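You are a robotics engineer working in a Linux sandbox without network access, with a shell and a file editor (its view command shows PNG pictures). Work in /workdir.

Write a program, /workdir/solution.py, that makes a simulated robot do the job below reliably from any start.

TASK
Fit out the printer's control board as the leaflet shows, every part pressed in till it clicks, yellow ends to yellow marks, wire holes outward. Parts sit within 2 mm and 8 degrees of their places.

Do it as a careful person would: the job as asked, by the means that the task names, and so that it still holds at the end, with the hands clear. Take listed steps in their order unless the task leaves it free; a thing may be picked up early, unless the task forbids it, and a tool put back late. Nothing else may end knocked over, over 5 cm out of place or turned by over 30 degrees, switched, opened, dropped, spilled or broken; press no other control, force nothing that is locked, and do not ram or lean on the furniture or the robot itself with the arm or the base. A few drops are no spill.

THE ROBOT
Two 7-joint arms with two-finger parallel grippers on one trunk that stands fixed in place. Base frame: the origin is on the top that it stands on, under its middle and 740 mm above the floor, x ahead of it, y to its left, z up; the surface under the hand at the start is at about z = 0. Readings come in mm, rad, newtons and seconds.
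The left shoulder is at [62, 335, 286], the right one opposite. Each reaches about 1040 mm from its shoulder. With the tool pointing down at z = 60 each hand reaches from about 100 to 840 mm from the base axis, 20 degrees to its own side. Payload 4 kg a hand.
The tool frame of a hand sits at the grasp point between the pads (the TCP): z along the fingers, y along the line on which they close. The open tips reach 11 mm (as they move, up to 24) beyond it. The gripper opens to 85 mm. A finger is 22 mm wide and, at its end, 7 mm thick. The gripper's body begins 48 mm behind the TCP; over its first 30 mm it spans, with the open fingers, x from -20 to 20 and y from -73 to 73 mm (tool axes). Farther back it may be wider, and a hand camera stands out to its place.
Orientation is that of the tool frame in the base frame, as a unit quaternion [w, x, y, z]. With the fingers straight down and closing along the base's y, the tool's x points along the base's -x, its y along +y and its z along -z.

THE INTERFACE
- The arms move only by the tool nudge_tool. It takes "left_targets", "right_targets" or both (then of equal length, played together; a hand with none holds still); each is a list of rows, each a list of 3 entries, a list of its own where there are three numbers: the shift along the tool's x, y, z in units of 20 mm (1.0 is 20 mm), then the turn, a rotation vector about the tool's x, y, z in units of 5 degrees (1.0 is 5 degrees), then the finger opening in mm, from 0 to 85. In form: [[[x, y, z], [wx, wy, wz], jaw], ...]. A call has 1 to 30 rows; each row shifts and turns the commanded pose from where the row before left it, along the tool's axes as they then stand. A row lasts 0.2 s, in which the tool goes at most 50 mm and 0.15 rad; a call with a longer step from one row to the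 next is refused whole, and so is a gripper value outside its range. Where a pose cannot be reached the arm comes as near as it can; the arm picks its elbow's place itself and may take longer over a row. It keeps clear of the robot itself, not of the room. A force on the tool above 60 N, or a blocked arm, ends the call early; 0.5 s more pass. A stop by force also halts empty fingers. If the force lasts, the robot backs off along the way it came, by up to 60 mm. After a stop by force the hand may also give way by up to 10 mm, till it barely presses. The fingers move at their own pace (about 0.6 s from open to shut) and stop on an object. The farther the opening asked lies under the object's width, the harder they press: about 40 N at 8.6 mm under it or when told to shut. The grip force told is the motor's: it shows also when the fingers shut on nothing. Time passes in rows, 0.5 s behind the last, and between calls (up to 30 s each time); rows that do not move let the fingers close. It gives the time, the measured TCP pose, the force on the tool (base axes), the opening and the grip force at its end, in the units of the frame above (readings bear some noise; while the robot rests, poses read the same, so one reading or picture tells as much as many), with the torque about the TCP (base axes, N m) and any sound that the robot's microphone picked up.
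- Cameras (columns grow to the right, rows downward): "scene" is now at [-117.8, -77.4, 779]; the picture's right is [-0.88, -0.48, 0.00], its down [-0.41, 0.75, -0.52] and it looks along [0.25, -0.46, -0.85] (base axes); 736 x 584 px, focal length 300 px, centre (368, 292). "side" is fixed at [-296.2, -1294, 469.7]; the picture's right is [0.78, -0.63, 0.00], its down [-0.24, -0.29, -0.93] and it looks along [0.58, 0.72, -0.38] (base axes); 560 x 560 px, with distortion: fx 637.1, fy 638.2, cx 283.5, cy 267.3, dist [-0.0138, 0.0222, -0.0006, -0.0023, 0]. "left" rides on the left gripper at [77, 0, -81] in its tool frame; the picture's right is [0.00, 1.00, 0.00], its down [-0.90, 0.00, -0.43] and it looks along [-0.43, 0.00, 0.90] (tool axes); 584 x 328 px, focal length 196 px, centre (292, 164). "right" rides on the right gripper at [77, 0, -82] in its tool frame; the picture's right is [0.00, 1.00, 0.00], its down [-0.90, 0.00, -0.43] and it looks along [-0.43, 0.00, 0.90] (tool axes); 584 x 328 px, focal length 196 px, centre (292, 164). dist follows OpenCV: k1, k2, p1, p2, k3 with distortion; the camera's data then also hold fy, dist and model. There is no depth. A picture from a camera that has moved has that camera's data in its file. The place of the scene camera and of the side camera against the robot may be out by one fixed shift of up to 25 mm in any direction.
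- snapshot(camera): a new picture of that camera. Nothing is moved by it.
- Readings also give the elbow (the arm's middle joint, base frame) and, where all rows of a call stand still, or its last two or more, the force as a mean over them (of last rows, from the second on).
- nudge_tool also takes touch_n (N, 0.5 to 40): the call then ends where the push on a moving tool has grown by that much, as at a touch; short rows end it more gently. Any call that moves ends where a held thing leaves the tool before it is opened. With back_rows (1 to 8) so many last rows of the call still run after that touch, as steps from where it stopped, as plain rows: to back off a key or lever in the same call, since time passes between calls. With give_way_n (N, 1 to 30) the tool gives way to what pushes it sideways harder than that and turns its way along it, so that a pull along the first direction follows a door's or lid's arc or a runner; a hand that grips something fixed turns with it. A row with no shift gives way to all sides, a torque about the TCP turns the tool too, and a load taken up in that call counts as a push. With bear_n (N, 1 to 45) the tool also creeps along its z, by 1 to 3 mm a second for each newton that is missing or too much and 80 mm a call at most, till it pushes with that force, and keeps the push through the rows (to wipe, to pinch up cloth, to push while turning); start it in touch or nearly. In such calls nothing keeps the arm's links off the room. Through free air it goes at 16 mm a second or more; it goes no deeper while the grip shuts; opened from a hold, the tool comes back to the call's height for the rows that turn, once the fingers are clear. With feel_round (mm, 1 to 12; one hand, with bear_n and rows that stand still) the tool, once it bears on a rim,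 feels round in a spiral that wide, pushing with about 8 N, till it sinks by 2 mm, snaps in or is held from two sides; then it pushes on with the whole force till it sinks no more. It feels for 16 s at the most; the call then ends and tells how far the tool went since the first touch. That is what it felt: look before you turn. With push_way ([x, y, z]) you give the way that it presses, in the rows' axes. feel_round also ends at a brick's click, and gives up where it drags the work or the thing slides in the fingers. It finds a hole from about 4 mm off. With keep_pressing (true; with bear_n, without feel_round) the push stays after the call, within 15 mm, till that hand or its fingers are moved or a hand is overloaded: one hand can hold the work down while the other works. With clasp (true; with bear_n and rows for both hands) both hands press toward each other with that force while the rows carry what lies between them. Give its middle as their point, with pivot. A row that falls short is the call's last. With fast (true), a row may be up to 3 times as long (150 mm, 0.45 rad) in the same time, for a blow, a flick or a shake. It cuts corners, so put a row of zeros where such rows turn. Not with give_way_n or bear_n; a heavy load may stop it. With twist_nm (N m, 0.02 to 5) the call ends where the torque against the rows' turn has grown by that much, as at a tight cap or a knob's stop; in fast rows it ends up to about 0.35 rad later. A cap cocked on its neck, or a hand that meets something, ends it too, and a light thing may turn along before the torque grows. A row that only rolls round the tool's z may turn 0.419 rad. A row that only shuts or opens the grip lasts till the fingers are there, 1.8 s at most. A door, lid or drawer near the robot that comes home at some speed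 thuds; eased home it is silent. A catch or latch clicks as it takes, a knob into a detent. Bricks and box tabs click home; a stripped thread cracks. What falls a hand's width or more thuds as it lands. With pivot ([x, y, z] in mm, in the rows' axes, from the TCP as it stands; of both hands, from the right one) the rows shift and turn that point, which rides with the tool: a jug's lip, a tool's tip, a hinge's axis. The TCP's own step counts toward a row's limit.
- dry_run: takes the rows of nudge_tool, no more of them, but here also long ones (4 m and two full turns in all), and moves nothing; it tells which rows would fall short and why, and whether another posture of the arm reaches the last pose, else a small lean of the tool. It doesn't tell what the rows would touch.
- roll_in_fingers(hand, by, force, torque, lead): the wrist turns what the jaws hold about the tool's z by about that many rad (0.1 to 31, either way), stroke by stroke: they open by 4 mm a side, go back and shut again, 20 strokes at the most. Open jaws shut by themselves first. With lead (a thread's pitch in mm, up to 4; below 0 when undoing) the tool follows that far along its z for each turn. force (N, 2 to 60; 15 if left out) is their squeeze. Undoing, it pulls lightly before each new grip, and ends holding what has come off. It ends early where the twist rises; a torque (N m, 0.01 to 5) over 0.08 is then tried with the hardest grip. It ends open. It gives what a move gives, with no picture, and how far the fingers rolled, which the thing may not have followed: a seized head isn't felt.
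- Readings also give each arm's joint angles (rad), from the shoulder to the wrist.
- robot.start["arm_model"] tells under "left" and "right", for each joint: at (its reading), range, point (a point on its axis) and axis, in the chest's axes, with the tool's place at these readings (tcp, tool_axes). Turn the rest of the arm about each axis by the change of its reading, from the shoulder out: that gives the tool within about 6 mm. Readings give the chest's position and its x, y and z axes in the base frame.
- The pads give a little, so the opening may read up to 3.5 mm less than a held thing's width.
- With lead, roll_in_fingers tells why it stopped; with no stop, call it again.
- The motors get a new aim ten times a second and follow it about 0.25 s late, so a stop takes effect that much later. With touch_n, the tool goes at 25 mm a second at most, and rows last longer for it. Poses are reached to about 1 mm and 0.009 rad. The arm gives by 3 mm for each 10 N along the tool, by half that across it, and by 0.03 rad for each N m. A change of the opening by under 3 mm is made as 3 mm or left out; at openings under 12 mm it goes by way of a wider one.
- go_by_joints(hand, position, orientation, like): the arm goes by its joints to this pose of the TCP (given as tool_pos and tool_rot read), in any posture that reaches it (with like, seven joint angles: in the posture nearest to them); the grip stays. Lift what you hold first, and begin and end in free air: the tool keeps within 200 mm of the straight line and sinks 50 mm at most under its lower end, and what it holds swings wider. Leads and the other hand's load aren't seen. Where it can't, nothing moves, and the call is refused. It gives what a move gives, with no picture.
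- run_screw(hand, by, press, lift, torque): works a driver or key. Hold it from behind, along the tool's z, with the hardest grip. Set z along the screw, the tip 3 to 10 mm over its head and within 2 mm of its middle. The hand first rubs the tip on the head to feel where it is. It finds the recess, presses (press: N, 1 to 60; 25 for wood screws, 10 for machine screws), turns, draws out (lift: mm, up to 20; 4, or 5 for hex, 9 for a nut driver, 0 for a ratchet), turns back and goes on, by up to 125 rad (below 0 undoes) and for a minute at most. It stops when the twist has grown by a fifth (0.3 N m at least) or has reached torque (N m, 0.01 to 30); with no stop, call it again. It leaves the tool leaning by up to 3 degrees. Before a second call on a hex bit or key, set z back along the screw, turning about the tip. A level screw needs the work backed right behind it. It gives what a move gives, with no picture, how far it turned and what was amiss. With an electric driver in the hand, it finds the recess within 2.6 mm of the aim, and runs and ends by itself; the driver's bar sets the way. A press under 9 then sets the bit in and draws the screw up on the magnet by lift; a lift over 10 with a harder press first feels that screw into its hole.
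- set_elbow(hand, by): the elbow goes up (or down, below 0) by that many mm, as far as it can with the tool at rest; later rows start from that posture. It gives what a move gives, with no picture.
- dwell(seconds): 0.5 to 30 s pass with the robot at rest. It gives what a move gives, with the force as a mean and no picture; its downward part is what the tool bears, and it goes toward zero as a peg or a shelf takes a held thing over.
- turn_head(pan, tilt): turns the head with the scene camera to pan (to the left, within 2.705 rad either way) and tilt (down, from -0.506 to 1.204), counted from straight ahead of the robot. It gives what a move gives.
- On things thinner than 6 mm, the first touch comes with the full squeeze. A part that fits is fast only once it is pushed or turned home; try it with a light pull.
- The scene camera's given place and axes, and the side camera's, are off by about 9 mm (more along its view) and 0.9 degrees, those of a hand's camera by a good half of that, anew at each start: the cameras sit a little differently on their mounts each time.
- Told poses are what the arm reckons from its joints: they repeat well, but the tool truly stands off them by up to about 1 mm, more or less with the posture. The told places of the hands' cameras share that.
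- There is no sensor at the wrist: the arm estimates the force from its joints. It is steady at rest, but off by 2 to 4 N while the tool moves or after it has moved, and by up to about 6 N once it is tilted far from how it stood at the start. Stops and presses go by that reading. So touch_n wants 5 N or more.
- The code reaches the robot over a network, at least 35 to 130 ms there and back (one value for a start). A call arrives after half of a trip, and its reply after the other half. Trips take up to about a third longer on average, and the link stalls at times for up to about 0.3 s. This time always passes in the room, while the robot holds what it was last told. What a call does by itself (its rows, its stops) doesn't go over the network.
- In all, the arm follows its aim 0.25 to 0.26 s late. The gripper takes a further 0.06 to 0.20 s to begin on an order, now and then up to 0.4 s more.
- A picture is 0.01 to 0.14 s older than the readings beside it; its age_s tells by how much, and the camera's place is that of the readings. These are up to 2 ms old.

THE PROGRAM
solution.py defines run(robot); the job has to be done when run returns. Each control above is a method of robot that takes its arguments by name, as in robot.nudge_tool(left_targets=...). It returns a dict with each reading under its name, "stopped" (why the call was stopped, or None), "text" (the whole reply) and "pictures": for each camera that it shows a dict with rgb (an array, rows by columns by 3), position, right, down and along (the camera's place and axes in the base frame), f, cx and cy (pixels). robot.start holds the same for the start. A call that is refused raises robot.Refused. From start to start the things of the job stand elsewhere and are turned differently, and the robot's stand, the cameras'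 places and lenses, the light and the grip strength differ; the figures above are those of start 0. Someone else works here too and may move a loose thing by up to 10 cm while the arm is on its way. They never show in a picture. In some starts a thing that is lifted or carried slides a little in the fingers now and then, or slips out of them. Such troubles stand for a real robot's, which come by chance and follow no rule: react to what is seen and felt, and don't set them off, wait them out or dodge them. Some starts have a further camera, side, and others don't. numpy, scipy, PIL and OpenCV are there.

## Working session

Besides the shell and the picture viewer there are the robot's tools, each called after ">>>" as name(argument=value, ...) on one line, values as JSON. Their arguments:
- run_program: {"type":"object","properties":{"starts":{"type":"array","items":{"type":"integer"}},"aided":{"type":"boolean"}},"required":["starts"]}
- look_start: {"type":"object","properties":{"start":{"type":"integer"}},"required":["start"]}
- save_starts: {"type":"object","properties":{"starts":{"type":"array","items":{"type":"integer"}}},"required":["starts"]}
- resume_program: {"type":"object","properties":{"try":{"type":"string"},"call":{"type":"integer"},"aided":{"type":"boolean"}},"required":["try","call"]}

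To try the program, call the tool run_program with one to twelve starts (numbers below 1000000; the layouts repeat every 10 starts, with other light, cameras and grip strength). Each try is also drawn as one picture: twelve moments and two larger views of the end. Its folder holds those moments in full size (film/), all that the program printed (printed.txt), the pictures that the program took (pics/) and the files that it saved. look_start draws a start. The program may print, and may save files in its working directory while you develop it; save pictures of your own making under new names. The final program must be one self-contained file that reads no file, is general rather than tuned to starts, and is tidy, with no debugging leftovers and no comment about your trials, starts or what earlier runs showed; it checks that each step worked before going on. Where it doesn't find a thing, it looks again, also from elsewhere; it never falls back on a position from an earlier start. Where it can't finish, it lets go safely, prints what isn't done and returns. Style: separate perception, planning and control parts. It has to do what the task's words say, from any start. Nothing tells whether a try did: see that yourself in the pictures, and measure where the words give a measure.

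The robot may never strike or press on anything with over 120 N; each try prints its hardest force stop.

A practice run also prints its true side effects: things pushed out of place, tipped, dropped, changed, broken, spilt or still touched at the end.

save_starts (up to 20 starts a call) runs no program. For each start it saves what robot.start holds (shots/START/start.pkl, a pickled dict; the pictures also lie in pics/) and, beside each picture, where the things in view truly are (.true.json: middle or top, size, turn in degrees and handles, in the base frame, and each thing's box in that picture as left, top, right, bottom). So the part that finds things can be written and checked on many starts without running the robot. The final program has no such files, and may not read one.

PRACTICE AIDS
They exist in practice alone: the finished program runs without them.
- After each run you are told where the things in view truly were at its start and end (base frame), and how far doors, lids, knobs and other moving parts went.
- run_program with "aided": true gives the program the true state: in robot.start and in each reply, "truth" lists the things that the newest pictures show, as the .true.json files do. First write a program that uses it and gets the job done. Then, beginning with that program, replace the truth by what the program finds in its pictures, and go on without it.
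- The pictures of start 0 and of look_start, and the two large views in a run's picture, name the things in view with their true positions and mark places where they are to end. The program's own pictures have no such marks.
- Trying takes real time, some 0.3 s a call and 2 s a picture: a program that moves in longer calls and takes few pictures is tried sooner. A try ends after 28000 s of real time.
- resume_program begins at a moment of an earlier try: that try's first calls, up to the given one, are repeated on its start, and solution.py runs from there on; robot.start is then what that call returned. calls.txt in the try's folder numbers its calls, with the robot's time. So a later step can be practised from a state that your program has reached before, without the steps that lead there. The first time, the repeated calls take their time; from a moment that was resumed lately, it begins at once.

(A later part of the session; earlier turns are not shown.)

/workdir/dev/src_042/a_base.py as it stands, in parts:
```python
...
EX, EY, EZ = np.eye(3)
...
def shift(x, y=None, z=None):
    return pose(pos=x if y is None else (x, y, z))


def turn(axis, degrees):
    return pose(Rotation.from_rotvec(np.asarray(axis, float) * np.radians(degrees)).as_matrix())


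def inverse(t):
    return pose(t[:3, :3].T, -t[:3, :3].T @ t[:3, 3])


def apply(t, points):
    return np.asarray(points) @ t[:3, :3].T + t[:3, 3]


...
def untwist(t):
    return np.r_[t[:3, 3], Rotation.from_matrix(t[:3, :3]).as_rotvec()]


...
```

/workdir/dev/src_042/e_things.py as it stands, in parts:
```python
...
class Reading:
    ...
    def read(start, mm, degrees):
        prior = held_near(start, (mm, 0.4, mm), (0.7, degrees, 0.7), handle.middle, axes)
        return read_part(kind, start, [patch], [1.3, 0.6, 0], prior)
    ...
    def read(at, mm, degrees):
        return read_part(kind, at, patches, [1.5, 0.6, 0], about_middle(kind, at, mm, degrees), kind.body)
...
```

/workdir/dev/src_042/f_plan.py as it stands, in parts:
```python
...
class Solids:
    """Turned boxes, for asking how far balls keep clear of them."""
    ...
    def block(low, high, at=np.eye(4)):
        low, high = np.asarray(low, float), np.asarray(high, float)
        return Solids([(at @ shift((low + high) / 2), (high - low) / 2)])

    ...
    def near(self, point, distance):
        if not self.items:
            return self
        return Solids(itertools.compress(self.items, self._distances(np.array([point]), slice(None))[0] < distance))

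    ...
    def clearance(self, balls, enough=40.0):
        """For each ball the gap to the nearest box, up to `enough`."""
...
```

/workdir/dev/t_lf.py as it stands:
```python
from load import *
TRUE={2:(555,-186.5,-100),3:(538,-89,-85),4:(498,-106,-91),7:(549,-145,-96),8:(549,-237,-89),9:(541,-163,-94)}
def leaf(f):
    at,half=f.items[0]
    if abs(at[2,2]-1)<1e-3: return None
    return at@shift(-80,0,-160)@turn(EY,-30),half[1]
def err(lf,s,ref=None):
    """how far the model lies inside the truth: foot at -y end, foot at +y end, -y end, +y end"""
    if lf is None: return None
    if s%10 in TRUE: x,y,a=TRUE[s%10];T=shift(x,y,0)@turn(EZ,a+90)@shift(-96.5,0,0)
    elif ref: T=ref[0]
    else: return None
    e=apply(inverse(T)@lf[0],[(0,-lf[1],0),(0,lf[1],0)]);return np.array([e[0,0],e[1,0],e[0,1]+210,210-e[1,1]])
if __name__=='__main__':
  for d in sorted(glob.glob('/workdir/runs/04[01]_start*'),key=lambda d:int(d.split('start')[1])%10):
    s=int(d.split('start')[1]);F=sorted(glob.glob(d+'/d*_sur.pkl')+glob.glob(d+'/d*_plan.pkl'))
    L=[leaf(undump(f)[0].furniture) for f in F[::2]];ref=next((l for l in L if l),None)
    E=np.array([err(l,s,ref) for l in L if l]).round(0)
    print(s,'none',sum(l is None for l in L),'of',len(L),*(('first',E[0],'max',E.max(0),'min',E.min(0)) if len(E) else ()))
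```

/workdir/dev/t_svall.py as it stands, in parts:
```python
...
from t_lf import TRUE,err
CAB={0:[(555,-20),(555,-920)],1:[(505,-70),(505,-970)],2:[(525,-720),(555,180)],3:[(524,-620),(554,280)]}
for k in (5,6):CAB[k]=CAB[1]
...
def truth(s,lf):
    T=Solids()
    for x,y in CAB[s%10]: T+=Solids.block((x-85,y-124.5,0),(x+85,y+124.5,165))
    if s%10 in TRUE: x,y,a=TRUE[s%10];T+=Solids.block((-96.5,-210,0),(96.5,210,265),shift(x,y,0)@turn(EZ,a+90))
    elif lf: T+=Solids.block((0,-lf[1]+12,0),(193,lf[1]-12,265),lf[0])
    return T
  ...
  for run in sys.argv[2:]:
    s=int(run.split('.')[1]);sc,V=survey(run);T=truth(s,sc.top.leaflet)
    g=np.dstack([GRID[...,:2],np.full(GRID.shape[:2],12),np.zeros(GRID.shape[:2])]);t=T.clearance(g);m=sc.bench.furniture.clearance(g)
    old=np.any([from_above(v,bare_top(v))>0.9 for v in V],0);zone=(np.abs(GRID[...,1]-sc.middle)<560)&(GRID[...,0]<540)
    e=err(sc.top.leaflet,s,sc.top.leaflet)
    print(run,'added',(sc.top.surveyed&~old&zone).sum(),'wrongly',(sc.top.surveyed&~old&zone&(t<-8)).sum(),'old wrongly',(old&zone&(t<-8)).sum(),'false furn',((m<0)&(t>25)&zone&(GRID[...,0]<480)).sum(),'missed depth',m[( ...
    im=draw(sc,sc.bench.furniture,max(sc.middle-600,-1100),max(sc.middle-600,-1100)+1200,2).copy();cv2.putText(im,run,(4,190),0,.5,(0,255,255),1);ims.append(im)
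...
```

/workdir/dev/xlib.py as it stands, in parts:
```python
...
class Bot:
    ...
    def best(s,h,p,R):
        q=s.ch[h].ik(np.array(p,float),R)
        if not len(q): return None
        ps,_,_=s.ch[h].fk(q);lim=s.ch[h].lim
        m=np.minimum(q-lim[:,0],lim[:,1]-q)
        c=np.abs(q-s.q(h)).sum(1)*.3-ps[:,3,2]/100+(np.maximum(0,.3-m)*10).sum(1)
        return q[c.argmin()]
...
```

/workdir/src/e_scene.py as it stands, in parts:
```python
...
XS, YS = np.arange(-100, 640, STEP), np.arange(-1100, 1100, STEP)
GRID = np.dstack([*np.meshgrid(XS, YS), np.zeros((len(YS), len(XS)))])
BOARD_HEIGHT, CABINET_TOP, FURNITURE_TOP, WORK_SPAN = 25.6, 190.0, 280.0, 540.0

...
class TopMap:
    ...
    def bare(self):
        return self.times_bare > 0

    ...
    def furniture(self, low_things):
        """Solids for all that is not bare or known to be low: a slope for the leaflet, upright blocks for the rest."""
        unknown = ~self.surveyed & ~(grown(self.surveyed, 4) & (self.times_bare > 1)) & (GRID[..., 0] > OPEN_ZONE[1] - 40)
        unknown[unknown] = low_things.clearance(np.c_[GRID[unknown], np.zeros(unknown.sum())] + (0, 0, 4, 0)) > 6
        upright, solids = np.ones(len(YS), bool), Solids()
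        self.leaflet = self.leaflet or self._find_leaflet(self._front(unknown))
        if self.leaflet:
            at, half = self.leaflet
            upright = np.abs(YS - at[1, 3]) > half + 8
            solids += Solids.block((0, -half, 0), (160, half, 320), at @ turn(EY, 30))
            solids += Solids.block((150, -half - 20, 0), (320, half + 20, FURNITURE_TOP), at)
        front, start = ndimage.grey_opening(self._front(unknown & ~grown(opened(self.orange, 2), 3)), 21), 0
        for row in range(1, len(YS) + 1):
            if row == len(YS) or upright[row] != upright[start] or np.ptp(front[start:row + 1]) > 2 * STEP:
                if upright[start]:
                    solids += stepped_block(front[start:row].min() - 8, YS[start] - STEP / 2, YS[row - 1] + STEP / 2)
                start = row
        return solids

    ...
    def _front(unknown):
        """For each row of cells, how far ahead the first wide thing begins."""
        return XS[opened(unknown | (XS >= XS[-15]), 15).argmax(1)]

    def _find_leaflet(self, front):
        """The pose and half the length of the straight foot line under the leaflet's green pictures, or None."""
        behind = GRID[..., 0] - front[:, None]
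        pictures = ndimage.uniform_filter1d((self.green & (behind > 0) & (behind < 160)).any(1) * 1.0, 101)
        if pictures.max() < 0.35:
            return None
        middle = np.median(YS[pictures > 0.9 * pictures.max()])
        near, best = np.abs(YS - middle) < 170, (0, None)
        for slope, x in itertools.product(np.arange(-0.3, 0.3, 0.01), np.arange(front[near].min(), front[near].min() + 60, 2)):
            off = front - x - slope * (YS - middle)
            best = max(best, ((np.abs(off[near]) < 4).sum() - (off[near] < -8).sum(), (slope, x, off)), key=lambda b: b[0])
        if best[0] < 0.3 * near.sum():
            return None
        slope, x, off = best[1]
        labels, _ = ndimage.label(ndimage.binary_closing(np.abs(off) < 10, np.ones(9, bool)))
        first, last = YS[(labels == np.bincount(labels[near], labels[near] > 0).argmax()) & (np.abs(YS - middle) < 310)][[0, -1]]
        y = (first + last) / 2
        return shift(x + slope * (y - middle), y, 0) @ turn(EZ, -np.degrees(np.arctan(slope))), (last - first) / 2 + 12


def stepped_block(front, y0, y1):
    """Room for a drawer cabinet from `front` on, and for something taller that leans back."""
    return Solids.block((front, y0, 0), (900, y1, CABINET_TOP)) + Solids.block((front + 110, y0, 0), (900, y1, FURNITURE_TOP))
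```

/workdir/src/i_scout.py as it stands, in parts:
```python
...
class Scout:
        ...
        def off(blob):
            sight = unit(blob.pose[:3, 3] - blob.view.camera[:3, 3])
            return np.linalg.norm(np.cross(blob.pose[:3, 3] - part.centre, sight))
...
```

```bash
cd /workdir; while pgrep -f t_cache >/dev/null; do sleep 3; done 2>/dev/null & sleep 45; kill %1 2>/dev/null; ls /tmp/sv_* | wc -l; R=$(ls /tmp/sv_* | sed -e 's/.*sv_//' -e 's/.pkl//' | awk -F. '{print $2%10, $0}' | sort -n | cut -d' ' -f2); A=$(echo $R | cut -d' ' -f1-24); B=$(echo $R | cut -d' ' -f25-); dev/py dev/t_svall.py a.png $A > /tmp/a.txt 2>&1 & dev/py dev/t_svall.py b.png $B > /tmp/b.txt 2>&1; wait; cat /tmp/a.txt /tmp/b.txt | sed 's/array//g'
```

```text
48
41.120 added 57 wrongly 0 old wrongly 0 false furn 279 missed depth 5.0 leaflet [ -0.   0. -14. -14.] long [([ 391., -832.])]
42.130 added 0 wrongly 0 old wrongly 0 false furn 211 missed depth 5.0 leaflet [ -0.   0. -16. -16.] long [([ 393., -828.])]
42.140 added 38 wrongly 0 old wrongly 0 false furn 522 missed depth 5.0 leaflet [ -0.   0. -14. -14.] long [([ 393., -800.])]
43.150 added 3 wrongly 0 old wrongly 0 false furn 207 missed depth 5.0 leaflet [ -0.   0. -14. -14.] long [([ 391., -830.])]
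41.111 added 0 wrongly 0 old wrongly 7 false furn 186 missed depth 5.0 leaflet [ -0.   0. -18. -18.] long [([ 326., -625.])]
41.121 added 115 wrongly 0 old wrongly 0 false furn 396 missed depth 5.0 leaflet [ -0.   0. -12. -12.] long [([ 336., -630.])]
42.131 added 23 wrongly 0 old wrongly 0 false furn 431 missed depth 5.0 leaflet [ -0.   0. -16. -16.] long [([ 336., -620.])]
42.141 added 9 wrongly 0 old wrongly 0 false furn 478 missed depth 5.0 leaflet [  0.  -0. -14. -14.] long [([ 334., -619.])]
43.151 added 18 wrongly 0 old wrongly 0 false furn 217 missed depth 5.0 leaflet [  0.  -0. -12. -12.] long [([ 334., -655.])]
40.102 added 122 wrongly 0 old wrongly 0 false furn 0 missed depth 18.0 leaflet [ -3. -14. -14. -26.] long [([ 336., -498.])]
40.82 added 1 wrongly 0 old wrongly 0 false furn 0 missed depth 14.0 leaflet [  2. -10. -17. -23.] long [([ 336., -499.])]
41.112 added 20 wrongly 0 old wrongly 0 false furn 0 missed depth 6.0 leaflet [ -1.  -4.  -9. -15.] long [([ 336., -508.])]
42.132 added 3 wrongly 0 old wrongly 0 false furn 128 missed depth 10.0 leaflet [ -2.  -9. -17. -19.] long [([ 336., -508.])]
43.142 added 1532 wrongly 0 old wrongly 0 false furn 0 missed depth 6.0 leaflet [ -2.  -0.  -4. -16.] long [([ 336., -524.])]
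43.152 added 0 wrongly 0 old wrongly 0 false furn 0 missed depth 6.0 leaflet [  3.  -9. -13. -11.] long [([ 337., -497.])]
40.103 added 3 wrongly 0 old wrongly 0 false furn 0 missed depth -1.0 leaflet [-10.  -6. -12. -20.] long [([ 319., -484.])]
40.83 added 7 wrongly 0 old wrongly 0 false furn 0 missed depth 1.0 leaflet [ -7.  -4. -12. -20.] long [([ 317., -473.])]
41.113 added 2 wrongly 0 old wrongly 0 false furn 0 missed depth 9.0 leaflet [-10.   7.  -8. -15.] long [([ 319., -484.])]
42.133 added 0 wrongly 0 old wrongly 0 false furn 0 missed depth 7.0 leaflet [  2.  -3. -17.   5.] long [([ 320., -484.])]
43.143 added 0 wrongly 0 old wrongly 0 false furn 0 missed depth 8.0 leaflet [  4.  -6. -12. -11.] long [([ 318., -481.])]
43.153 added 6 wrongly 0 old wrongly 0 false furn 0 missed depth 3.0 leaflet [ -2.  -3.  -4. -16.] long [([ 319., -474.])]
40.104 added 26 wrongly 0 old wrongly 8 false furn 0 missed depth 5.0 leaflet [  2. -10. -14. -10.] long [([ 365., -429.])]
41.114 added 176 wrongly 0 old wrongly 0 false furn 0 missed depth 40.0 leaflet [ -2. -13. -14.  42.] long [([ 356., -445.])]
42.134 added 0 wrongly 0 old wrongly 0 false furn 0 missed depth 6.0 leaflet [  2.  -5. -14. -10.] long [([ 361., -435.])]
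43.144 added 32 wrongly 0 old wrongly 0 false furn 0 missed depth 8.0 leaflet [  5. -12. -10. -14.] long [([ 360., -431.])]
40.105 added 282 wrongly 0 old wrongly 0 false furn 403 missed depth 3.0 leaflet [  0.   0. -14. -14.] long [([ 320., -798.])]
40.85 added 278 wrongly 0 old wrongly 0 false furn 114 missed depth 5.0 leaflet [  0.  -0. -16. -16.] long [([ 320., -797.])]
41.115 added 3 wrongly 0 old wrongly 0 false furn 556 missed depth 5.0 leaflet [  0.  -0. -16. -16.] long [([ 321., -805.])]
42.135 added 230 wrongly 0 old wrongly 4 false furn 352 missed depth 5.0 leaflet [  0.  -0. -12. -12.] long [([ 319., -795.])]
43.145 added 38 wrongly 24 old wrongly 0 false furn 309 missed depth 3.0 leaflet [  0.   0. -14. -14.] long [([ 320., -807.])]
40.106 added 55 wrongly 0 old wrongly 0 false furn 318 missed depth 5.0 leaflet [  0.  -0. -14. -14.] long [([ 328., -748.])]
40.86 added 34 wrongly 0 old wrongly 0 false furn 326 missed depth 3.0 leaflet [0. 0. 6. 6.] long [([ 326., -751.])]
41.116 added 18 wrongly 0 old wrongly 1 false furn 180 missed depth 6.0 leaflet [ -0.   0. -22. -22.] long [([ 328., -760.])]
42.136 added 86 wrongly 0 old wrongly 0 false furn 357 missed depth 5.0 leaflet [ -0.   0. -16. -16.] long [([ 326., -750.])]
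43.146 added 27 wrongly 0 old wrongly 0 false furn 334 missed depth 5.0 leaflet [ -0.   0. -14. -14.] long [([ 325., -749.])]
40.107 added 0 wrongly 0 old wrongly 0 false furn 32 missed depth 6.0 leaflet [  2.  -4. -19.  -9.] long [([  38., -484.])]
40.87 added 0 wrongly 0 old wrongly 0 false furn 32 missed depth 9.0 leaflet [  6.  -5. -15. -13.] long [([  39., -482.])]
41.117 added 0 wrongly 0 old wrongly 0 false furn 53 missed depth -1.0 leaflet [ -6. -12. -20.  -4.] long [([  39., -484.])]
42.137 added 1 wrongly 0 old wrongly 0 false furn 42 missed depth -1.0 leaflet [ -7.  -9. -16.  -8.] long [([  38., -492.])]
43.147 added 0 wrongly 0 old wrongly 0 false furn 32 missed depth 4.0 leaflet [ -4.  -1. -15. -13.] long [([  39., -486.])]
40.108 added 85 wrongly 0 old wrongly 0 false furn 0 missed depth 13.0 leaflet [ -5.  -2. -59. -21.] long [([ 308., -432.])]
41.118 added 2 wrongly 0 old wrongly 0 false furn 0 missed depth 3.0 leaflet [ -5.  -2. -15. -13.] long [([ 309., -431.])]
42.138 added 1 wrongly 0 old wrongly 0 false furn 163 missed depth 6.0 leaflet [  3.  -7. -11. -17.] long [([ 309., -426.])]
43.148 added 29 wrongly 0 old wrongly 0 false furn 0 missed depth 7.0 leaflet [  3.  -2. -15.  -9.] long [([ 310., -434.])]
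41.119 added 0 wrongly 0 old wrongly 28 false furn 0 missed depth 7.0 leaflet [  3.  -1. -18.  -6.] long [([ 375., -540.])]
41.129 added 2 wrongly 0 old wrongly 0 false furn 0 missed depth 6.0 leaflet [ -7.   2. -18. -10.] long [([ 374., -541.])]
42.139 added 0 wrongly 0 old wrongly 0 false furn 0 missed depth 10.0 leaflet [ -2.   6. -14. -10.] long [([ 382., -551.])]
43.149 added 0 wrongly 0 old wrongly 0 false furn 96 missed depth 4.0 leaflet [ -0.  -9. -14. -10.] long [([ 382., -551.])]
```

View /workdir/pics/a.png

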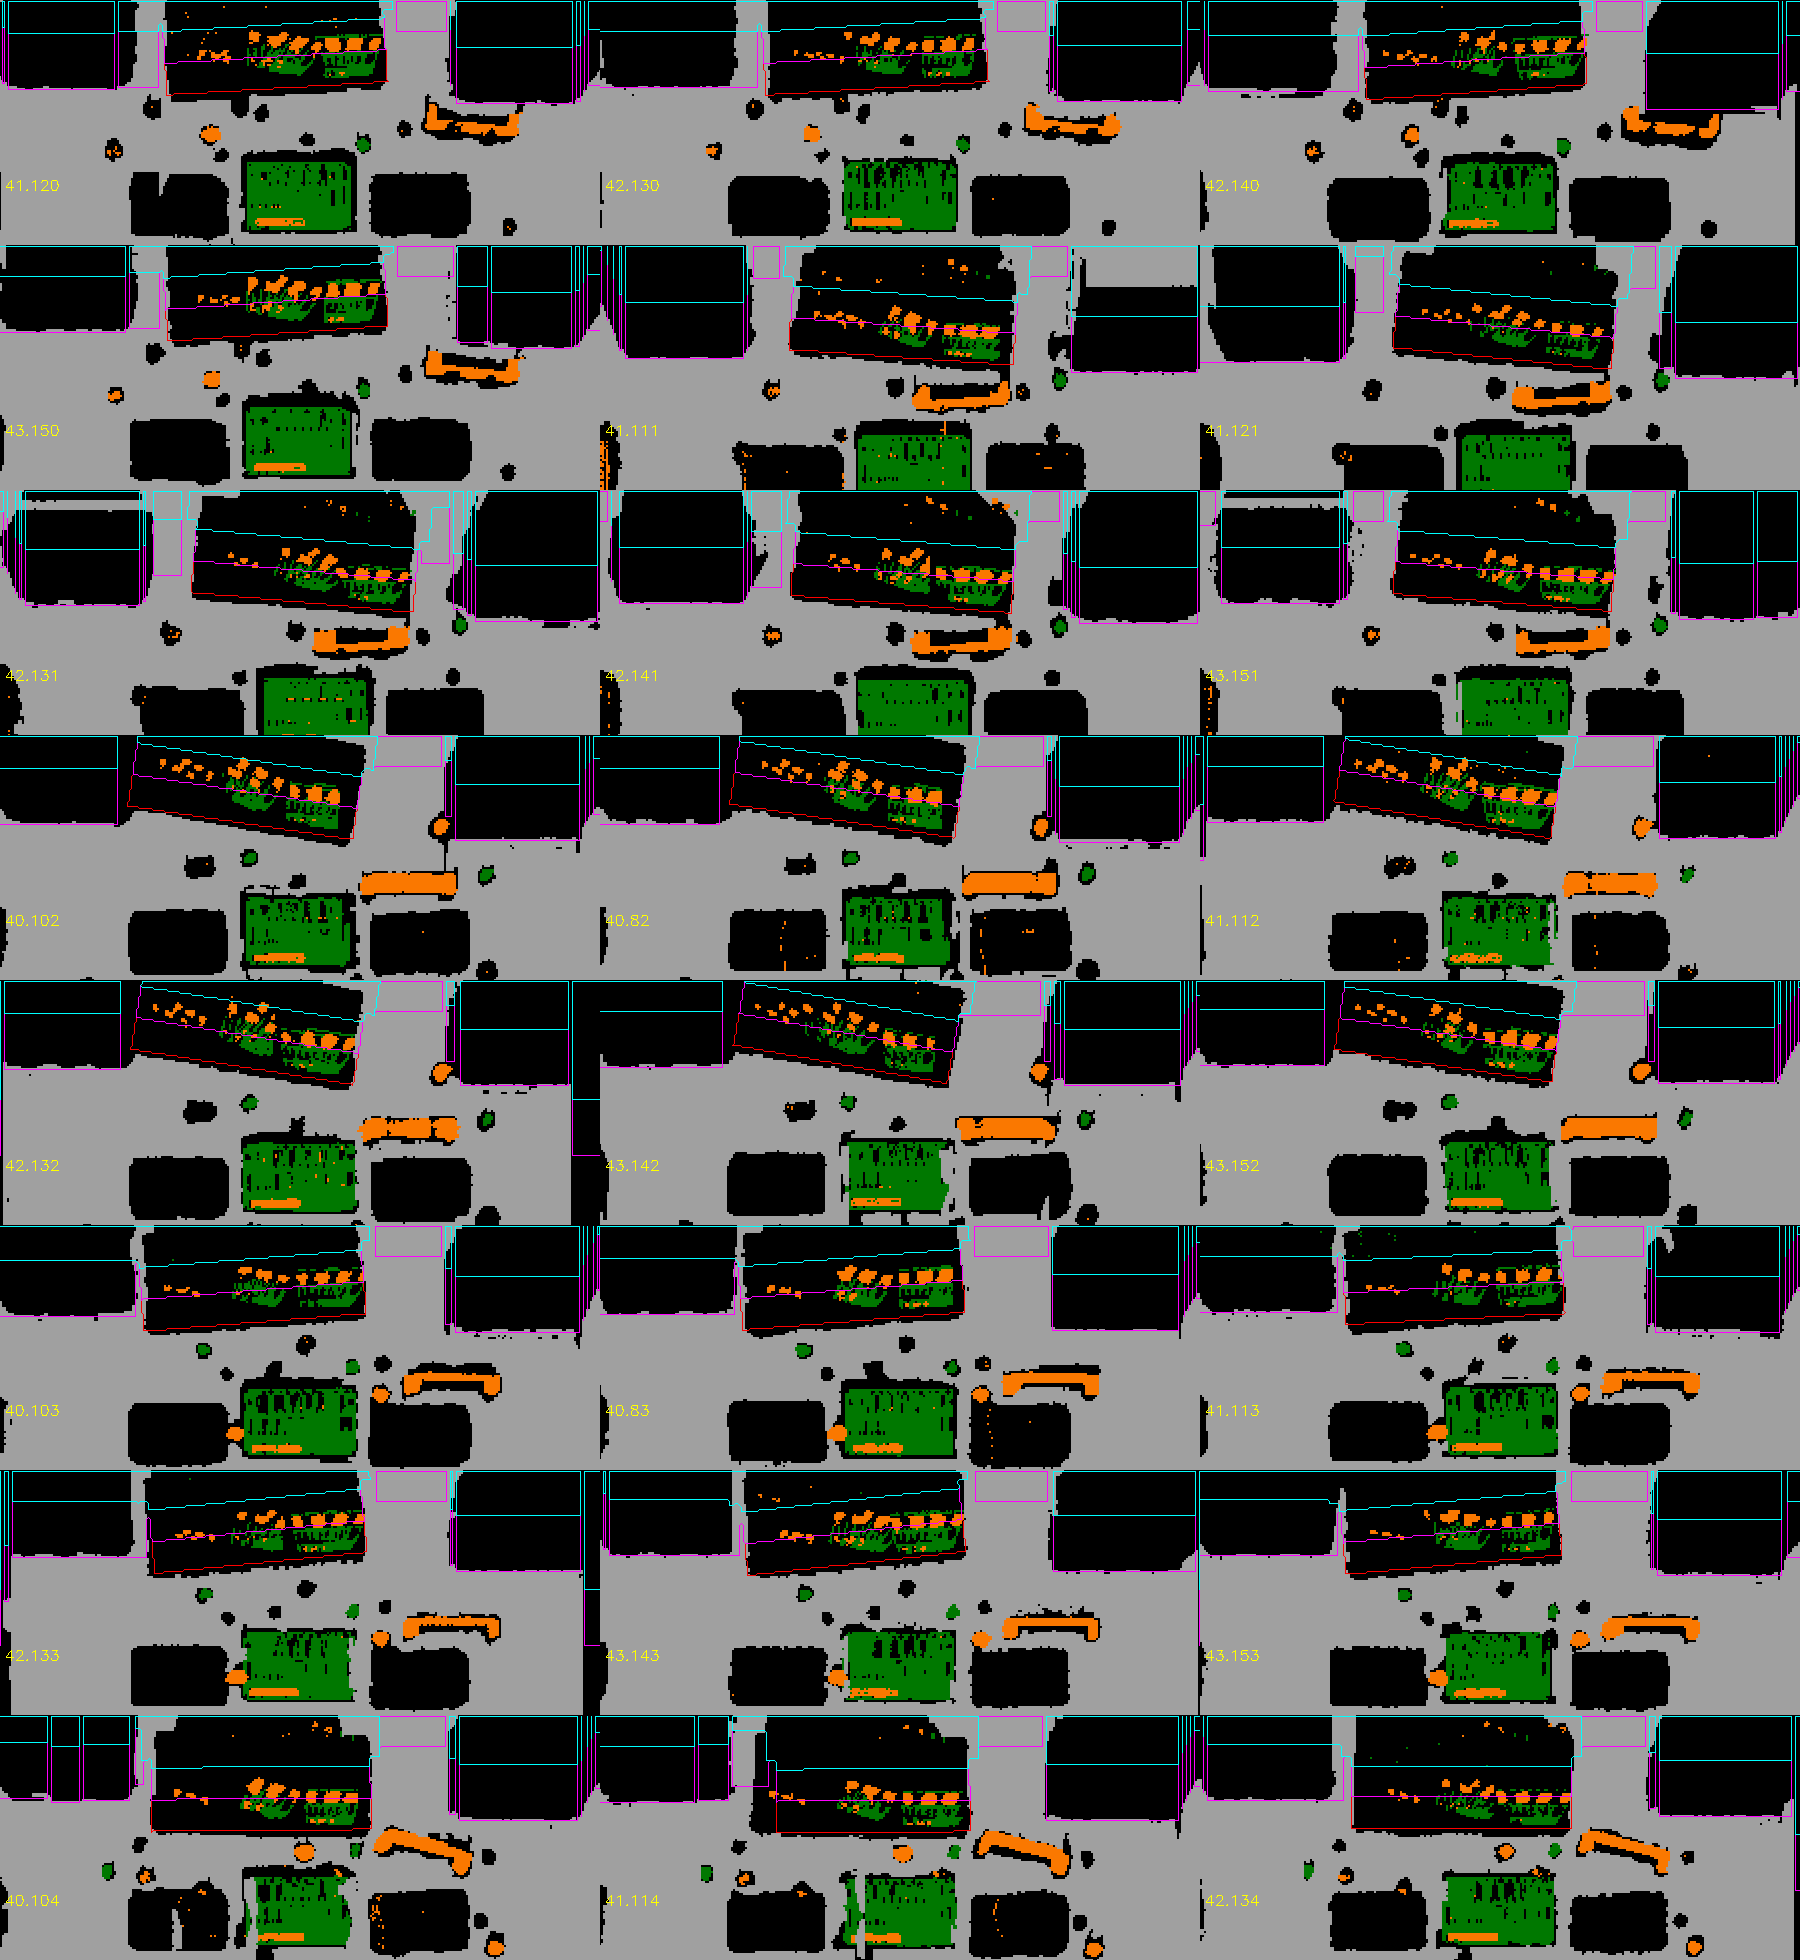

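```bash
cd /workdir; python3 - <<'E'
p='src/e_scene.py';s=open(p).read()
old=s[s.index("        self.leaflet = self.leaflet or"):s.index("        front, start = ndimage.grey_opening")]
new='''        self.leaflet = self._find_leaflet(unknown) if self.leaflet is None else self.leaflet
        if self.leaflet is not None:
            half = LEAFLET_WIDTH / 2 + 15
            upright = np.abs(YS - self.leaflet[1, 3]) > half + 5
            solids += Solids.block((0, -half, 0), (160, half, 320), self.leaflet @ turn(EY, 30))
            solids += Solids.block((150, -half - 20, 0), (320, half + 20, FURNITURE_TOP), self.leaflet)
'''
s=s.replace(old,new)
old=s[s.index("    def _find_leaflet"):s.index("        behind = GRID[..., 0] - front[:, None]")]
new='''    def _find_leaflet(self, unknown):
        """The pose of the middle of the straight foot line under the leaflet's green pictures, or None."""
        front = self._front(unknown)
'''
s=s.replace(old,new)
s=s.replace('''(off[near] < -8).sum(), (slope, x, off)), key''','''(off[near] < -8).sum(), (slope, x)), key''')
old=s[s.index("        slope, x, off = best[1]"):s.index("def stepped_block")]
new='''        foot = shift(best[1][1], middle, 0) @ turn(EZ, -np.degrees(np.arctan(best[1][0])))
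        return foot @ shift(0, self._leaflet_middle(apply(inverse(foot), GRID[~unknown])), 0)

    @staticmethod
    def _leaflet_middle(bare):
        """Where along its foot line the leaflet has most of these bare points just beside it and fewest under it."""
        side, middles = bare[(bare[:, 0] > 15) & (bare[:, 0] < 65), 1], np.arange(-200, 201, 2)
        beyond = np.abs(side - middles[:, None]) - LEAFLET_WIDTH / 2
        score = ((beyond > 0) & (beyond < 30)).sum(1) - (beyond <= 0).sum(1)
        return np.median(middles[score >= score.max() - 12])


'''
s=s.replace(old,new)
s=s.replace('''BOARD_HEIGHT, CABINET_TOP, FURNITURE_TOP, WORK_SPAN = 25.6, 190.0, 280.0, 540.0''','''BOARD_HEIGHT, CABINET_TOP, FURNITURE_TOP, LEAFLET_WIDTH, WORK_SPAN = 25.6, 190.0, 280.0, 420.0, 540.0''')
open(p,'w').write(s)
p='dev/t_svall.py';s=open(p).read()
s=s.replace("T=truth(s,sc.top.leaflet)","LF=None if sc.top.leaflet is None else (sc.top.leaflet,225);T=truth(s,LF)").replace("err(sc.top.leaflet,s,sc.top.leaflet)","err(LF,s,LF) if s%10 in TRUE else np.r_[LF[0][:2,3],np.degrees(untwist(LF[0])[5])]")
s=s.replace("CAB={0:[(555,-20),(555,-920)],1:[(505,-70),(505,-970)]","CAB={0:[(555,-20),(525,-920)],1:[(505,-70),(475,-970)]")
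s=s.replace("'missed depth',m[(t<-1)&zone].max().round()","'missed',m[(t<-1)&zone].max().round(),sc.bench.furniture.clearance(g+(0,0,140,0))[(truth(s*0+s,None).near((500,CAB[s%10][0][1],0),1).clearance(g)<-1)|(truth(s,None).near((500,CAB[s%10][1][1],0),1).clearance(g)<-1)].max().round()")
open(p,'w').write(s)
E
R=$(ls /tmp/sv_* | sed -e 's/.*sv_//' -e 's/.pkl//' | awk -F. '{print $2%10, $0}' | sort -n | cut -d' ' -f2); A=$(echo $R | cut -d' ' -f1-24); B=$(echo $R | cut -d' ' -f25-); dev/py dev/t_svall.py a.png $A > /tmp/a.txt 2>&1 & dev/py dev/t_svall.py b.png $B > /tmp/b.txt 2>&1; wait; cat /tmp/a.txt /tmp/b.txt | sed -e 's/ long.*//' -e 's/added.*false/ false/'
```

```text
41.120  false furn 32 missed 5.0 -2.0 leaflet [ 452. -442.    3.]
42.130  false furn 32 missed 5.0 -6.0 leaflet [ 452. -441.    3.]
42.140  false furn 47 missed 5.0 -2.0 leaflet [ 444. -439.    4.]
43.150  false furn 16 missed 5.0 -2.0 leaflet [ 451. -443.    4.]
41.111  false furn 0 missed 5.0 0.0 leaflet [ 404. -500.   -4.]
41.121  false furn 22 missed 5.0 -2.0 leaflet [ 402. -502.   -6.]
42.131  false furn 119 missed 5.0 -2.0 leaflet [ 404. -501.   -5.]
42.141  false furn 111 missed 5.0 -2.0 leaflet [ 400. -501.   -5.]
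43.151  false furn 0 missed 5.0 -2.0 leaflet [ 403. -502.   -5.]
40.102  false furn 0 missed 2.0 -2.0 leaflet [ -2. -14. -23.  -7.]
40.82  false furn 0 missed 5.0 -2.0 leaflet [  2. -10. -25.  -5.]
41.112  false furn 0 missed 4.0 -2.0 leaflet [ -1.  -4. -20. -10.]
42.132  false furn 128 missed 2.0 -2.0 leaflet [ -2.  -9. -25.  -5.]
43.142  false furn 0 missed 5.0 -2.0 leaflet [ -2.  -0. -19. -11.]
43.152  false furn 0 missed 6.0 -2.0 leaflet [  3.  -9. -23.  -7.]
40.103  false furn 0 missed -1.0 -6.0 leaflet [-10.  -6. -14. -16.]
40.83  false furn 0 missed 1.0 -6.0 leaflet [ -7.  -4. -14. -16.]
41.113  false furn 0 missed 9.0 -6.0 leaflet [-10.   7. -15. -14.]
42.133  false furn 0 missed 7.0 -2.0 leaflet [  3.  -3. -19. -11.]
43.143  false furn 0 missed 8.0 -2.0 leaflet [  4.  -6. -17. -13.]
43.153  false furn 0 missed 3.0 -6.0 leaflet [ -2.  -3. -12. -18.]
40.104  false furn 0 missed 5.0 -2.0 leaflet [  2. -10. -15. -15.]
41.114  false furn 0 missed 2.0 -2.0 leaflet [ -2. -14. -18. -12.]
42.134  false furn 0 missed 6.0 -2.0 leaflet [  2.  -5. -17. -13.]
43.144  false furn 0 missed 8.0 -2.0 leaflet [  5. -12. -14. -16.]
40.105  false furn 57 missed 3.0 -2.0 leaflet [ 380. -506.   -0.]
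40.85  false furn 0 missed 5.0 4.0 leaflet [ 389. -508.    1.]
41.115  false furn 164 missed 5.0 -2.0 leaflet [ 381. -505.    1.]
42.135  false furn 57 missed 5.0 -2.0 leaflet [ 381. -507.    1.]
43.145  false furn 0 missed 3.0 -2.0 leaflet [ 380. -508.   -0.]
40.106  false furn 0 missed 5.0 -2.0 leaflet [ 398. -434.   -3.]
40.86  false furn 0 missed 3.0 -10.0 leaflet [ 396. -438.   -0.]
41.116  false furn 0 missed 5.0 2.0 leaflet [ 403. -436.   -2.]
42.136  false furn 16 missed 5.0 -10.0 leaflet [ 394. -436.   -2.]
43.146  false furn 0 missed 5.0 -10.0 leaflet [ 395. -436.   -2.]
40.107  false furn 32 missed 6.0 -2.0 leaflet [  2.  -4. -17. -13.]
40.87  false furn 32 missed 9.0 -2.0 leaflet [  6.  -5. -13. -17.]
41.117  false furn 52 missed -1.0 -2.0 leaflet [ -6. -12. -16. -14.]
42.137  false furn 42 missed -1.0 -2.0 leaflet [ -7.  -9. -15. -15.]
43.147  false furn 32 missed 4.0 -2.0 leaflet [ -4.  -1. -14. -16.]
40.108  false furn 0 missed 3.0 -2.0 leaflet [ -5.  -2.  -8. -22.]
41.118  false furn 0 missed 3.0 -2.0 leaflet [ -5.  -2. -14. -16.]
42.138  false furn 163 missed 6.0 -2.0 leaflet [  3.  -7. -14. -16.]
43.148  false furn 0 missed 7.0 -2.0 leaflet [  4.  -2. -19. -11.]
41.119  false furn 0 missed 7.0 0.0 leaflet [  3.  -1. -18. -12.]
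41.129  false furn 0 missed 6.0 -2.0 leaflet [ -7.   2. -16. -14.]
42.139  false furn 0 missed 10.0 -2.0 leaflet [ -2.   7. -13. -17.]
43.149  false furn 96 missed 4.0 -2.0 leaflet [ -0.  -9. -14. -16.]
```

```bash
cd /workdir && cat build.sh && ls src dev
```

```text
#!/bin/bash
# build.sh [dev]
cd /workdir; cat src/*.py > solution.py
if [ "$1" = dev ]; then echo -e "\n\nexec(open('/workdir/dev/hook.py').read())" >> solution.py; fi
python3 -m py_compile solution.py && wc -l solution.py
dev:
__pycache__
ba0.py
bm.py
board.pkl
board2.log
board2.pkl
board_fit.py
board_fit2.py
bv.py
cal1.py
cal2.py
cal3.py
corr0r.npy
crops.py
dimfit.py
e1.py
ex.py
exp_insert.py
extra.py
extra_base.py
extra_resume.py
fm.py
fm2.py
fv.py
he0.py
hook.py
hs.py
hv.py
ins.py
lg
load.py
parts0.py
parts1.py
parts2.py
pv.py
py
rc.py
rv.py
sheet.py
slides.py
solution_032.py
solution_035.py
solution_042.py
src_042
st_area.py
st_seat.py
store.py
sub.py
sur.pkl
sv.py
t1.py
t2.py
t3.py
t4.py
t5.py
t6.py
t_bare.py
t_blob.py
t_br.py
t_cache.py
t_cal.py
t_cal2.py
t_car.py
t_carry.py
t_chain.py
t_col.py
t_comp.py
t_fol.py
t_furn.py
t_grasp.py
t_h88.py
t_hand.py
t_hand2.py
t_hold.py
t_hole.py
t_hole2.py
t_hole3.py
t_insp.py
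t_jit.py
t_lf.py
t_mask.py
t_mount.py
t_mount2.py
t_moves.py
t_off.py
t_pink.py
t_plan.py
t_press.py
t_rec.py
t_refurn.py
t_replan.py
t_rests.py
t_route.py
t_shift.py
t_slide.py
t_stop.py
t_sv142.py
t_svall.py
t_swing.py
t_swing2.py
t_way2.py
truth.pkl
truth.py
vi.py
vp.py
vs.py
x0.npy
xlib.py

src:
a_base.py
b_shapes.py
b_things.py
c_fit.py
d_camera.py
e_scene.py
e_things.py
f_plan.py
g_grasp.py
g_moves.py
g_views.py
h_control.py
i_scout.py
j_work.py
```

```bash
cd /workdir && diff -ru dev/src_042 src | head -300
```

```text
diff -ru dev/src_042/e_scene.py src/e_scene.py
--- dev/src_042/e_scene.py	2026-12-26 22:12:35.722836797 +0000
+++ src/e_scene.py	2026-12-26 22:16:42.424595862 +0000
@@ -7,7 +7,7 @@
 STEP = 4.0
 XS, YS = np.arange(-100, 640, STEP), np.arange(-1100, 1100, STEP)
 GRID = np.dstack([*np.meshgrid(XS, YS), np.zeros((len(YS), len(XS)))])
-BOARD_HEIGHT, CABINET_TOP, FURNITURE_TOP, WORK_SPAN = 25.6, 190.0, 280.0, 540.0
+BOARD_HEIGHT, CABINET_TOP, FURNITURE_TOP, LEAFLET_WIDTH, WORK_SPAN = 25.6, 190.0, 280.0, 420.0, 540.0
 
 
 def from_above(view, mask, z=0.0):
@@ -59,21 +59,35 @@
     return (rgb.min(-1) > 1.3) & (rgb[..., 2] < 1.1 * rgb[..., 0])
 
 
+def even_greys(view):
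+    """The picture smoothed, the mask of its grey, and labels for the even areas of that grey."""
+    soft = smooth(view.rgb, 1.0)
+    level = np.log(soft + 0.1)
+    slope = np.hypot(cv2.Sobel(level, cv2.CV_32F, 1, 0), cv2.Sobel(level, cv2.CV_32F, 0, 1)).max(-1) / 8
+    grey = (colourfulness(soft) < 0.18) & (view.free > 0)
+    even = grey & (slope < max(0.018, 2.6 * np.median(slope[grey]) if grey.any() else 0))
+    return soft, grey, cv2.connectedComponents(opened(even, 3).astype(np.uint8), connectivity=4)[1]
+
+
 def bare_top(view):
     """Mask of the bare bench top: the even grey that runs on from the open zone before the robot.
 
     A bright area has to be larger than a white part's face.
     """
-    soft = smooth(view.rgb, 1.0)
-    level = np.log(soft + 0.1)
-    slope = np.hypot(cv2.Sobel(level, cv2.CV_32F, 1, 0), cv2.Sobel(level, cv2.CV_32F, 0, 1)).max(-1) / 8
-    grey = (colourfulness(soft) < 0.18) & (view.free > 0)
-    if not grey.any():
-        return grey
-    even = grey & (slope < max(0.018, 2.6 * np.median(slope[grey])))
-    count, labels = cv2.connectedComponents(opened(even, 3).astype(np.uint8), connectivity=4)
-    bright = np.bincount(labels.ravel(), soft.min(-1).ravel() - 1.3, count) > 0
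-    keep = np.bincount(labels[in_open_zone(view)], minlength=count) > np.where(bright, 4000, 300)
+    soft, grey, labels = even_greys(view)
+    bright = np.bincount(labels.ravel(), soft.min(-1).ravel() - 1.3) > 0
+    keep = np.bincount(labels[in_open_zone(view)], minlength=len(bright)) > np.where(bright, 4000, 300)
+    keep[0] = False
+    return grown(keep[labels], 1) & grey
+
+
+def more_top(view, known):
+    """Mask of the even areas of the top's own grey of which a good share lies on cells that are known to be bare."""
+    soft, grey, labels = even_greys(view)
+    cells = np.float32((view.on_plane(all_pixels(view), 0)[..., :2] - GRID[0, 0, :2]) / STEP)
+    on_known = cv2.remap(known.astype(np.uint8), cells, None, cv2.INTER_NEAREST)
+    area, shared, light = (np.bincount(labels.ravel(), weight) for weight in (None, on_known.ravel(), soft.mean(-1).ravel()))
+    keep = (shared > np.maximum(0.25 * area, 300)) & (light > 0.7 * area) & (light < 1.25 * area)
     keep[0] = False
     return grown(keep[labels], 1) & grey
 
@@ -155,7 +169,7 @@
 
     def __init__(self):
         self.surveyed, self.green, self.orange = np.zeros((3, *GRID.shape[:2]), bool)
-        self.times_bare = np.zeros(GRID.shape[:2], int)
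+        self.times_bare, self.leaflet = np.zeros(GRID.shape[:2], int), None
 
     @property
     def bare(self):
@@ -164,11 +178,14 @@
     def add(self, view, bare):
         self.times_bare += from_above(view, bare) > 0.9
 
-    def add_survey(self, view):
-        """From a view that looks straight down. Other views only sharpen the furniture's edges."""
-        self.surveyed |= from_above(view, bare_top(view)) > 0.9
-        self.green |= from_above(view, is_board_green(view.rgb)) > 0.5
-        self.orange |= from_above(view, is_orange(view.rgb)) > 0.5
+    def add_survey(self, views):
+        """From views that look straight down. Other views only sharpen the edges of upright furniture."""
+        for view in views:
+            self.surveyed |= from_above(view, bare_top(view)) > 0.9
+            self.green |= from_above(view, is_board_green(view.rgb)) > 0.5
+            self.orange |= from_above(view, is_orange(view.rgb)) > 0.5
+        for view in views + views[::-1]:
+            self.surveyed |= from_above(view, more_top(view, self.surveyed)) > 0.9
 
     def spots(self, middle):
         """Points near the middle with bare top all round them."""
@@ -186,12 +203,12 @@
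         unknown = ~self.surveyed & ~(grown(self.surveyed, 4) & (self.times_bare > 1)) & (GRID[..., 0] > OPEN_ZONE[1] - 40)
         unknown[unknown] = low_things.clearance(np.c_[GRID[unknown], np.zeros(unknown.sum())] + (0, 0, 4, 0)) > 6
         upright, solids = np.ones(len(YS), bool), Solids()
-        leaflet = self._leaflet(self._front(unknown))
-        if leaflet:
-            at, half = leaflet
-            upright = np.abs(YS - at[1, 3]) > half + 8
-            solids += Solids.block((0, -half, 0), (160, half, 320), at @ turn(EY, 30))
-            solids += Solids.block((150, -half - 20, 0), (320, half + 20, FURNITURE_TOP), at)
+        self.leaflet = self._find_leaflet(unknown) if self.leaflet is None else self.leaflet
+        if self.leaflet is not None:
+            half = LEAFLET_WIDTH / 2 + 15
+            upright = np.abs(YS - self.leaflet[1, 3]) > half + 5
+            solids += Solids.block((0, -half, 0), (160, half, 320), self.leaflet @ turn(EY, 30))
+            solids += Solids.block((150, -half - 20, 0), (320, half + 20, FURNITURE_TOP), self.leaflet)
         front, start = ndimage.grey_opening(self._front(unknown & ~grown(opened(self.orange, 2), 3)), 21), 0
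         for row in range(1, len(YS) + 1):
             if row == len(YS) or upright[row] != upright[start] or np.ptp(front[start:row + 1]) > 2 * STEP:
@@ -205,8 +222,9 @@
         """For each row of cells, how far ahead the first wide thing begins."""
         return XS[opened(unknown | (XS >= XS[-15]), 15).argmax(1)]
 
-    def _leaflet(self, front):
-        """The pose and half the length of the straight foot line under the leaflet's green pictures, or None."""
+    def _find_leaflet(self, unknown):
+        """The pose of the middle of the straight foot line under the leaflet's green pictures, or None."""
+        front = self._front(unknown)
         behind = GRID[..., 0] - front[:, None]
         pictures = ndimage.uniform_filter1d((self.green & (behind > 0) & (behind < 160)).any(1) * 1.0, 101)
         if pictures.max() < 0.35:
@@ -215,14 +233,19 @@
         near, best = np.abs(YS - middle) < 170, (0, None)
         for slope, x in itertools.product(np.arange(-0.3, 0.3, 0.01), np.arange(front[near].min(), front[near].min() + 60, 2)):
             off = front - x - slope * (YS - middle)
-            best = max(best, ((np.abs(off[near]) < 4).sum() - (off[near] < -8).sum(), (slope, x, off)), key=lambda b: b[0])
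+            best = max(best, ((np.abs(off[near]) < 4).sum() - (off[near] < -8).sum(), (slope, x)), key=lambda b: b[0])
         if best[0] < 0.3 * near.sum():
             return None
-        slope, x, off = best[1]
-        labels, _ = ndimage.label(ndimage.binary_closing(np.abs(off) < 10, np.ones(9, bool)))
-        first, last = YS[(labels == np.bincount(labels[near], labels[near] > 0).argmax()) & (np.abs(YS - middle) < 310)][[0, -1]]
-        y = (first + last) / 2
-        return shift(x + slope * (y - middle), y, 0) @ turn(EZ, -np.degrees(np.arctan(slope))), (last - first) / 2 + 12
+        foot = shift(best[1][1], middle, 0) @ turn(EZ, -np.degrees(np.arctan(best[1][0])))
+        return foot @ shift(0, self._leaflet_middle(apply(inverse(foot), GRID[~unknown])), 0)
+
+    @staticmethod
+    def _leaflet_middle(bare):
+        """Where along its foot line the leaflet has most of these bare points just beside it and fewest under it."""
+        side, middles = bare[(bare[:, 0] > 15) & (bare[:, 0] < 65), 1], np.arange(-200, 201, 2)
+        beyond = np.abs(side - middles[:, None]) - LEAFLET_WIDTH / 2
+        score = ((beyond > 0) & (beyond < 30)).sum(1) - (beyond <= 0).sum(1)
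+        return np.median(middles[score >= score.max() - 12])
 
 
 def stepped_block(front, y0, y1):
diff -ru dev/src_042/i_scout.py src/i_scout.py
--- dev/src_042/i_scout.py	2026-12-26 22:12:35.722885307 +0000
+++ src/i_scout.py	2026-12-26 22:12:35.778639637 +0000
@@ -38,8 +38,8 @@
             raise Trouble(f'the {hand} camera could not be brought over the board')
         views = [self.crew.arms[hand].camera.revised(view) for view in strips.values() if view]
         bench.holders, bench.furniture = find_holders(views), Solids()
+        self.top.add_survey(views)
         for view in views:
-            self.top.add_survey(view)
             self.note(view)
         self._outline_furniture()
         bench.parts = [part for part in bench.parts if self._in_work_area(part.centre)]
```

```bash
cd /workdir && ./build.sh && cp solution.py dev/solution_045.py && tail -30 solution.py && grep -n "exec\|open(\|pickle\|truth" solution.py
```

```text
3557 solution.py
            return self._planner(MovePlanner, part, seat).next_move() if part.kind is seat.kind else None

        def rough():
            return None if part.long else self._planner(ShiftPlanner, part).next_move()
        failed_here = sum(move is not None and apart(move.start, part.pose)[0] < 20 for move in part.failures)
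        cramped = self.bench.clutter(part).clearance(np.r_[part.centre, 0])[()] < 25
        if not part.kind or failed_here % 3 == 2 or (cramped and not part.sure and not failed_here):
            return rough() or fine()
        return fine() or (rough() if or_rough else None)

    def finish(self):
        """Takes both hands clear and tells what is left undone."""
        self.crew.parked.clear()
        for hand, arm in self.crew.arms.items():
            with contextlib.suppress(*MISHAPS):
                if arm.load is not None:
                    arm.let_go()
                self.crew.park(hand)
        undone = [f'{seat.label} ({seat.kind.name})' for seat in self.spent if not self.bench.is_filled(seat)]
        print('Not fitted: ' + ', '.join(undone) if undone else 'All parts are fitted.')


def run(robot):
    job = Job(robot)
    try:
        job.work()
    except MISHAPS as trouble:
        print(f'Stopped: {trouble}')
    finally:
        job.finish()
1705:    def _open(self, a, b, needs):
1723:        if self._open(start, goal, needs):
1733:                parent = next((branch for branch in nearest if self._open(branch[-1], q, needs)), None)
1743:            if self._open(route[i - 1], route[i + 1], needs):
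```

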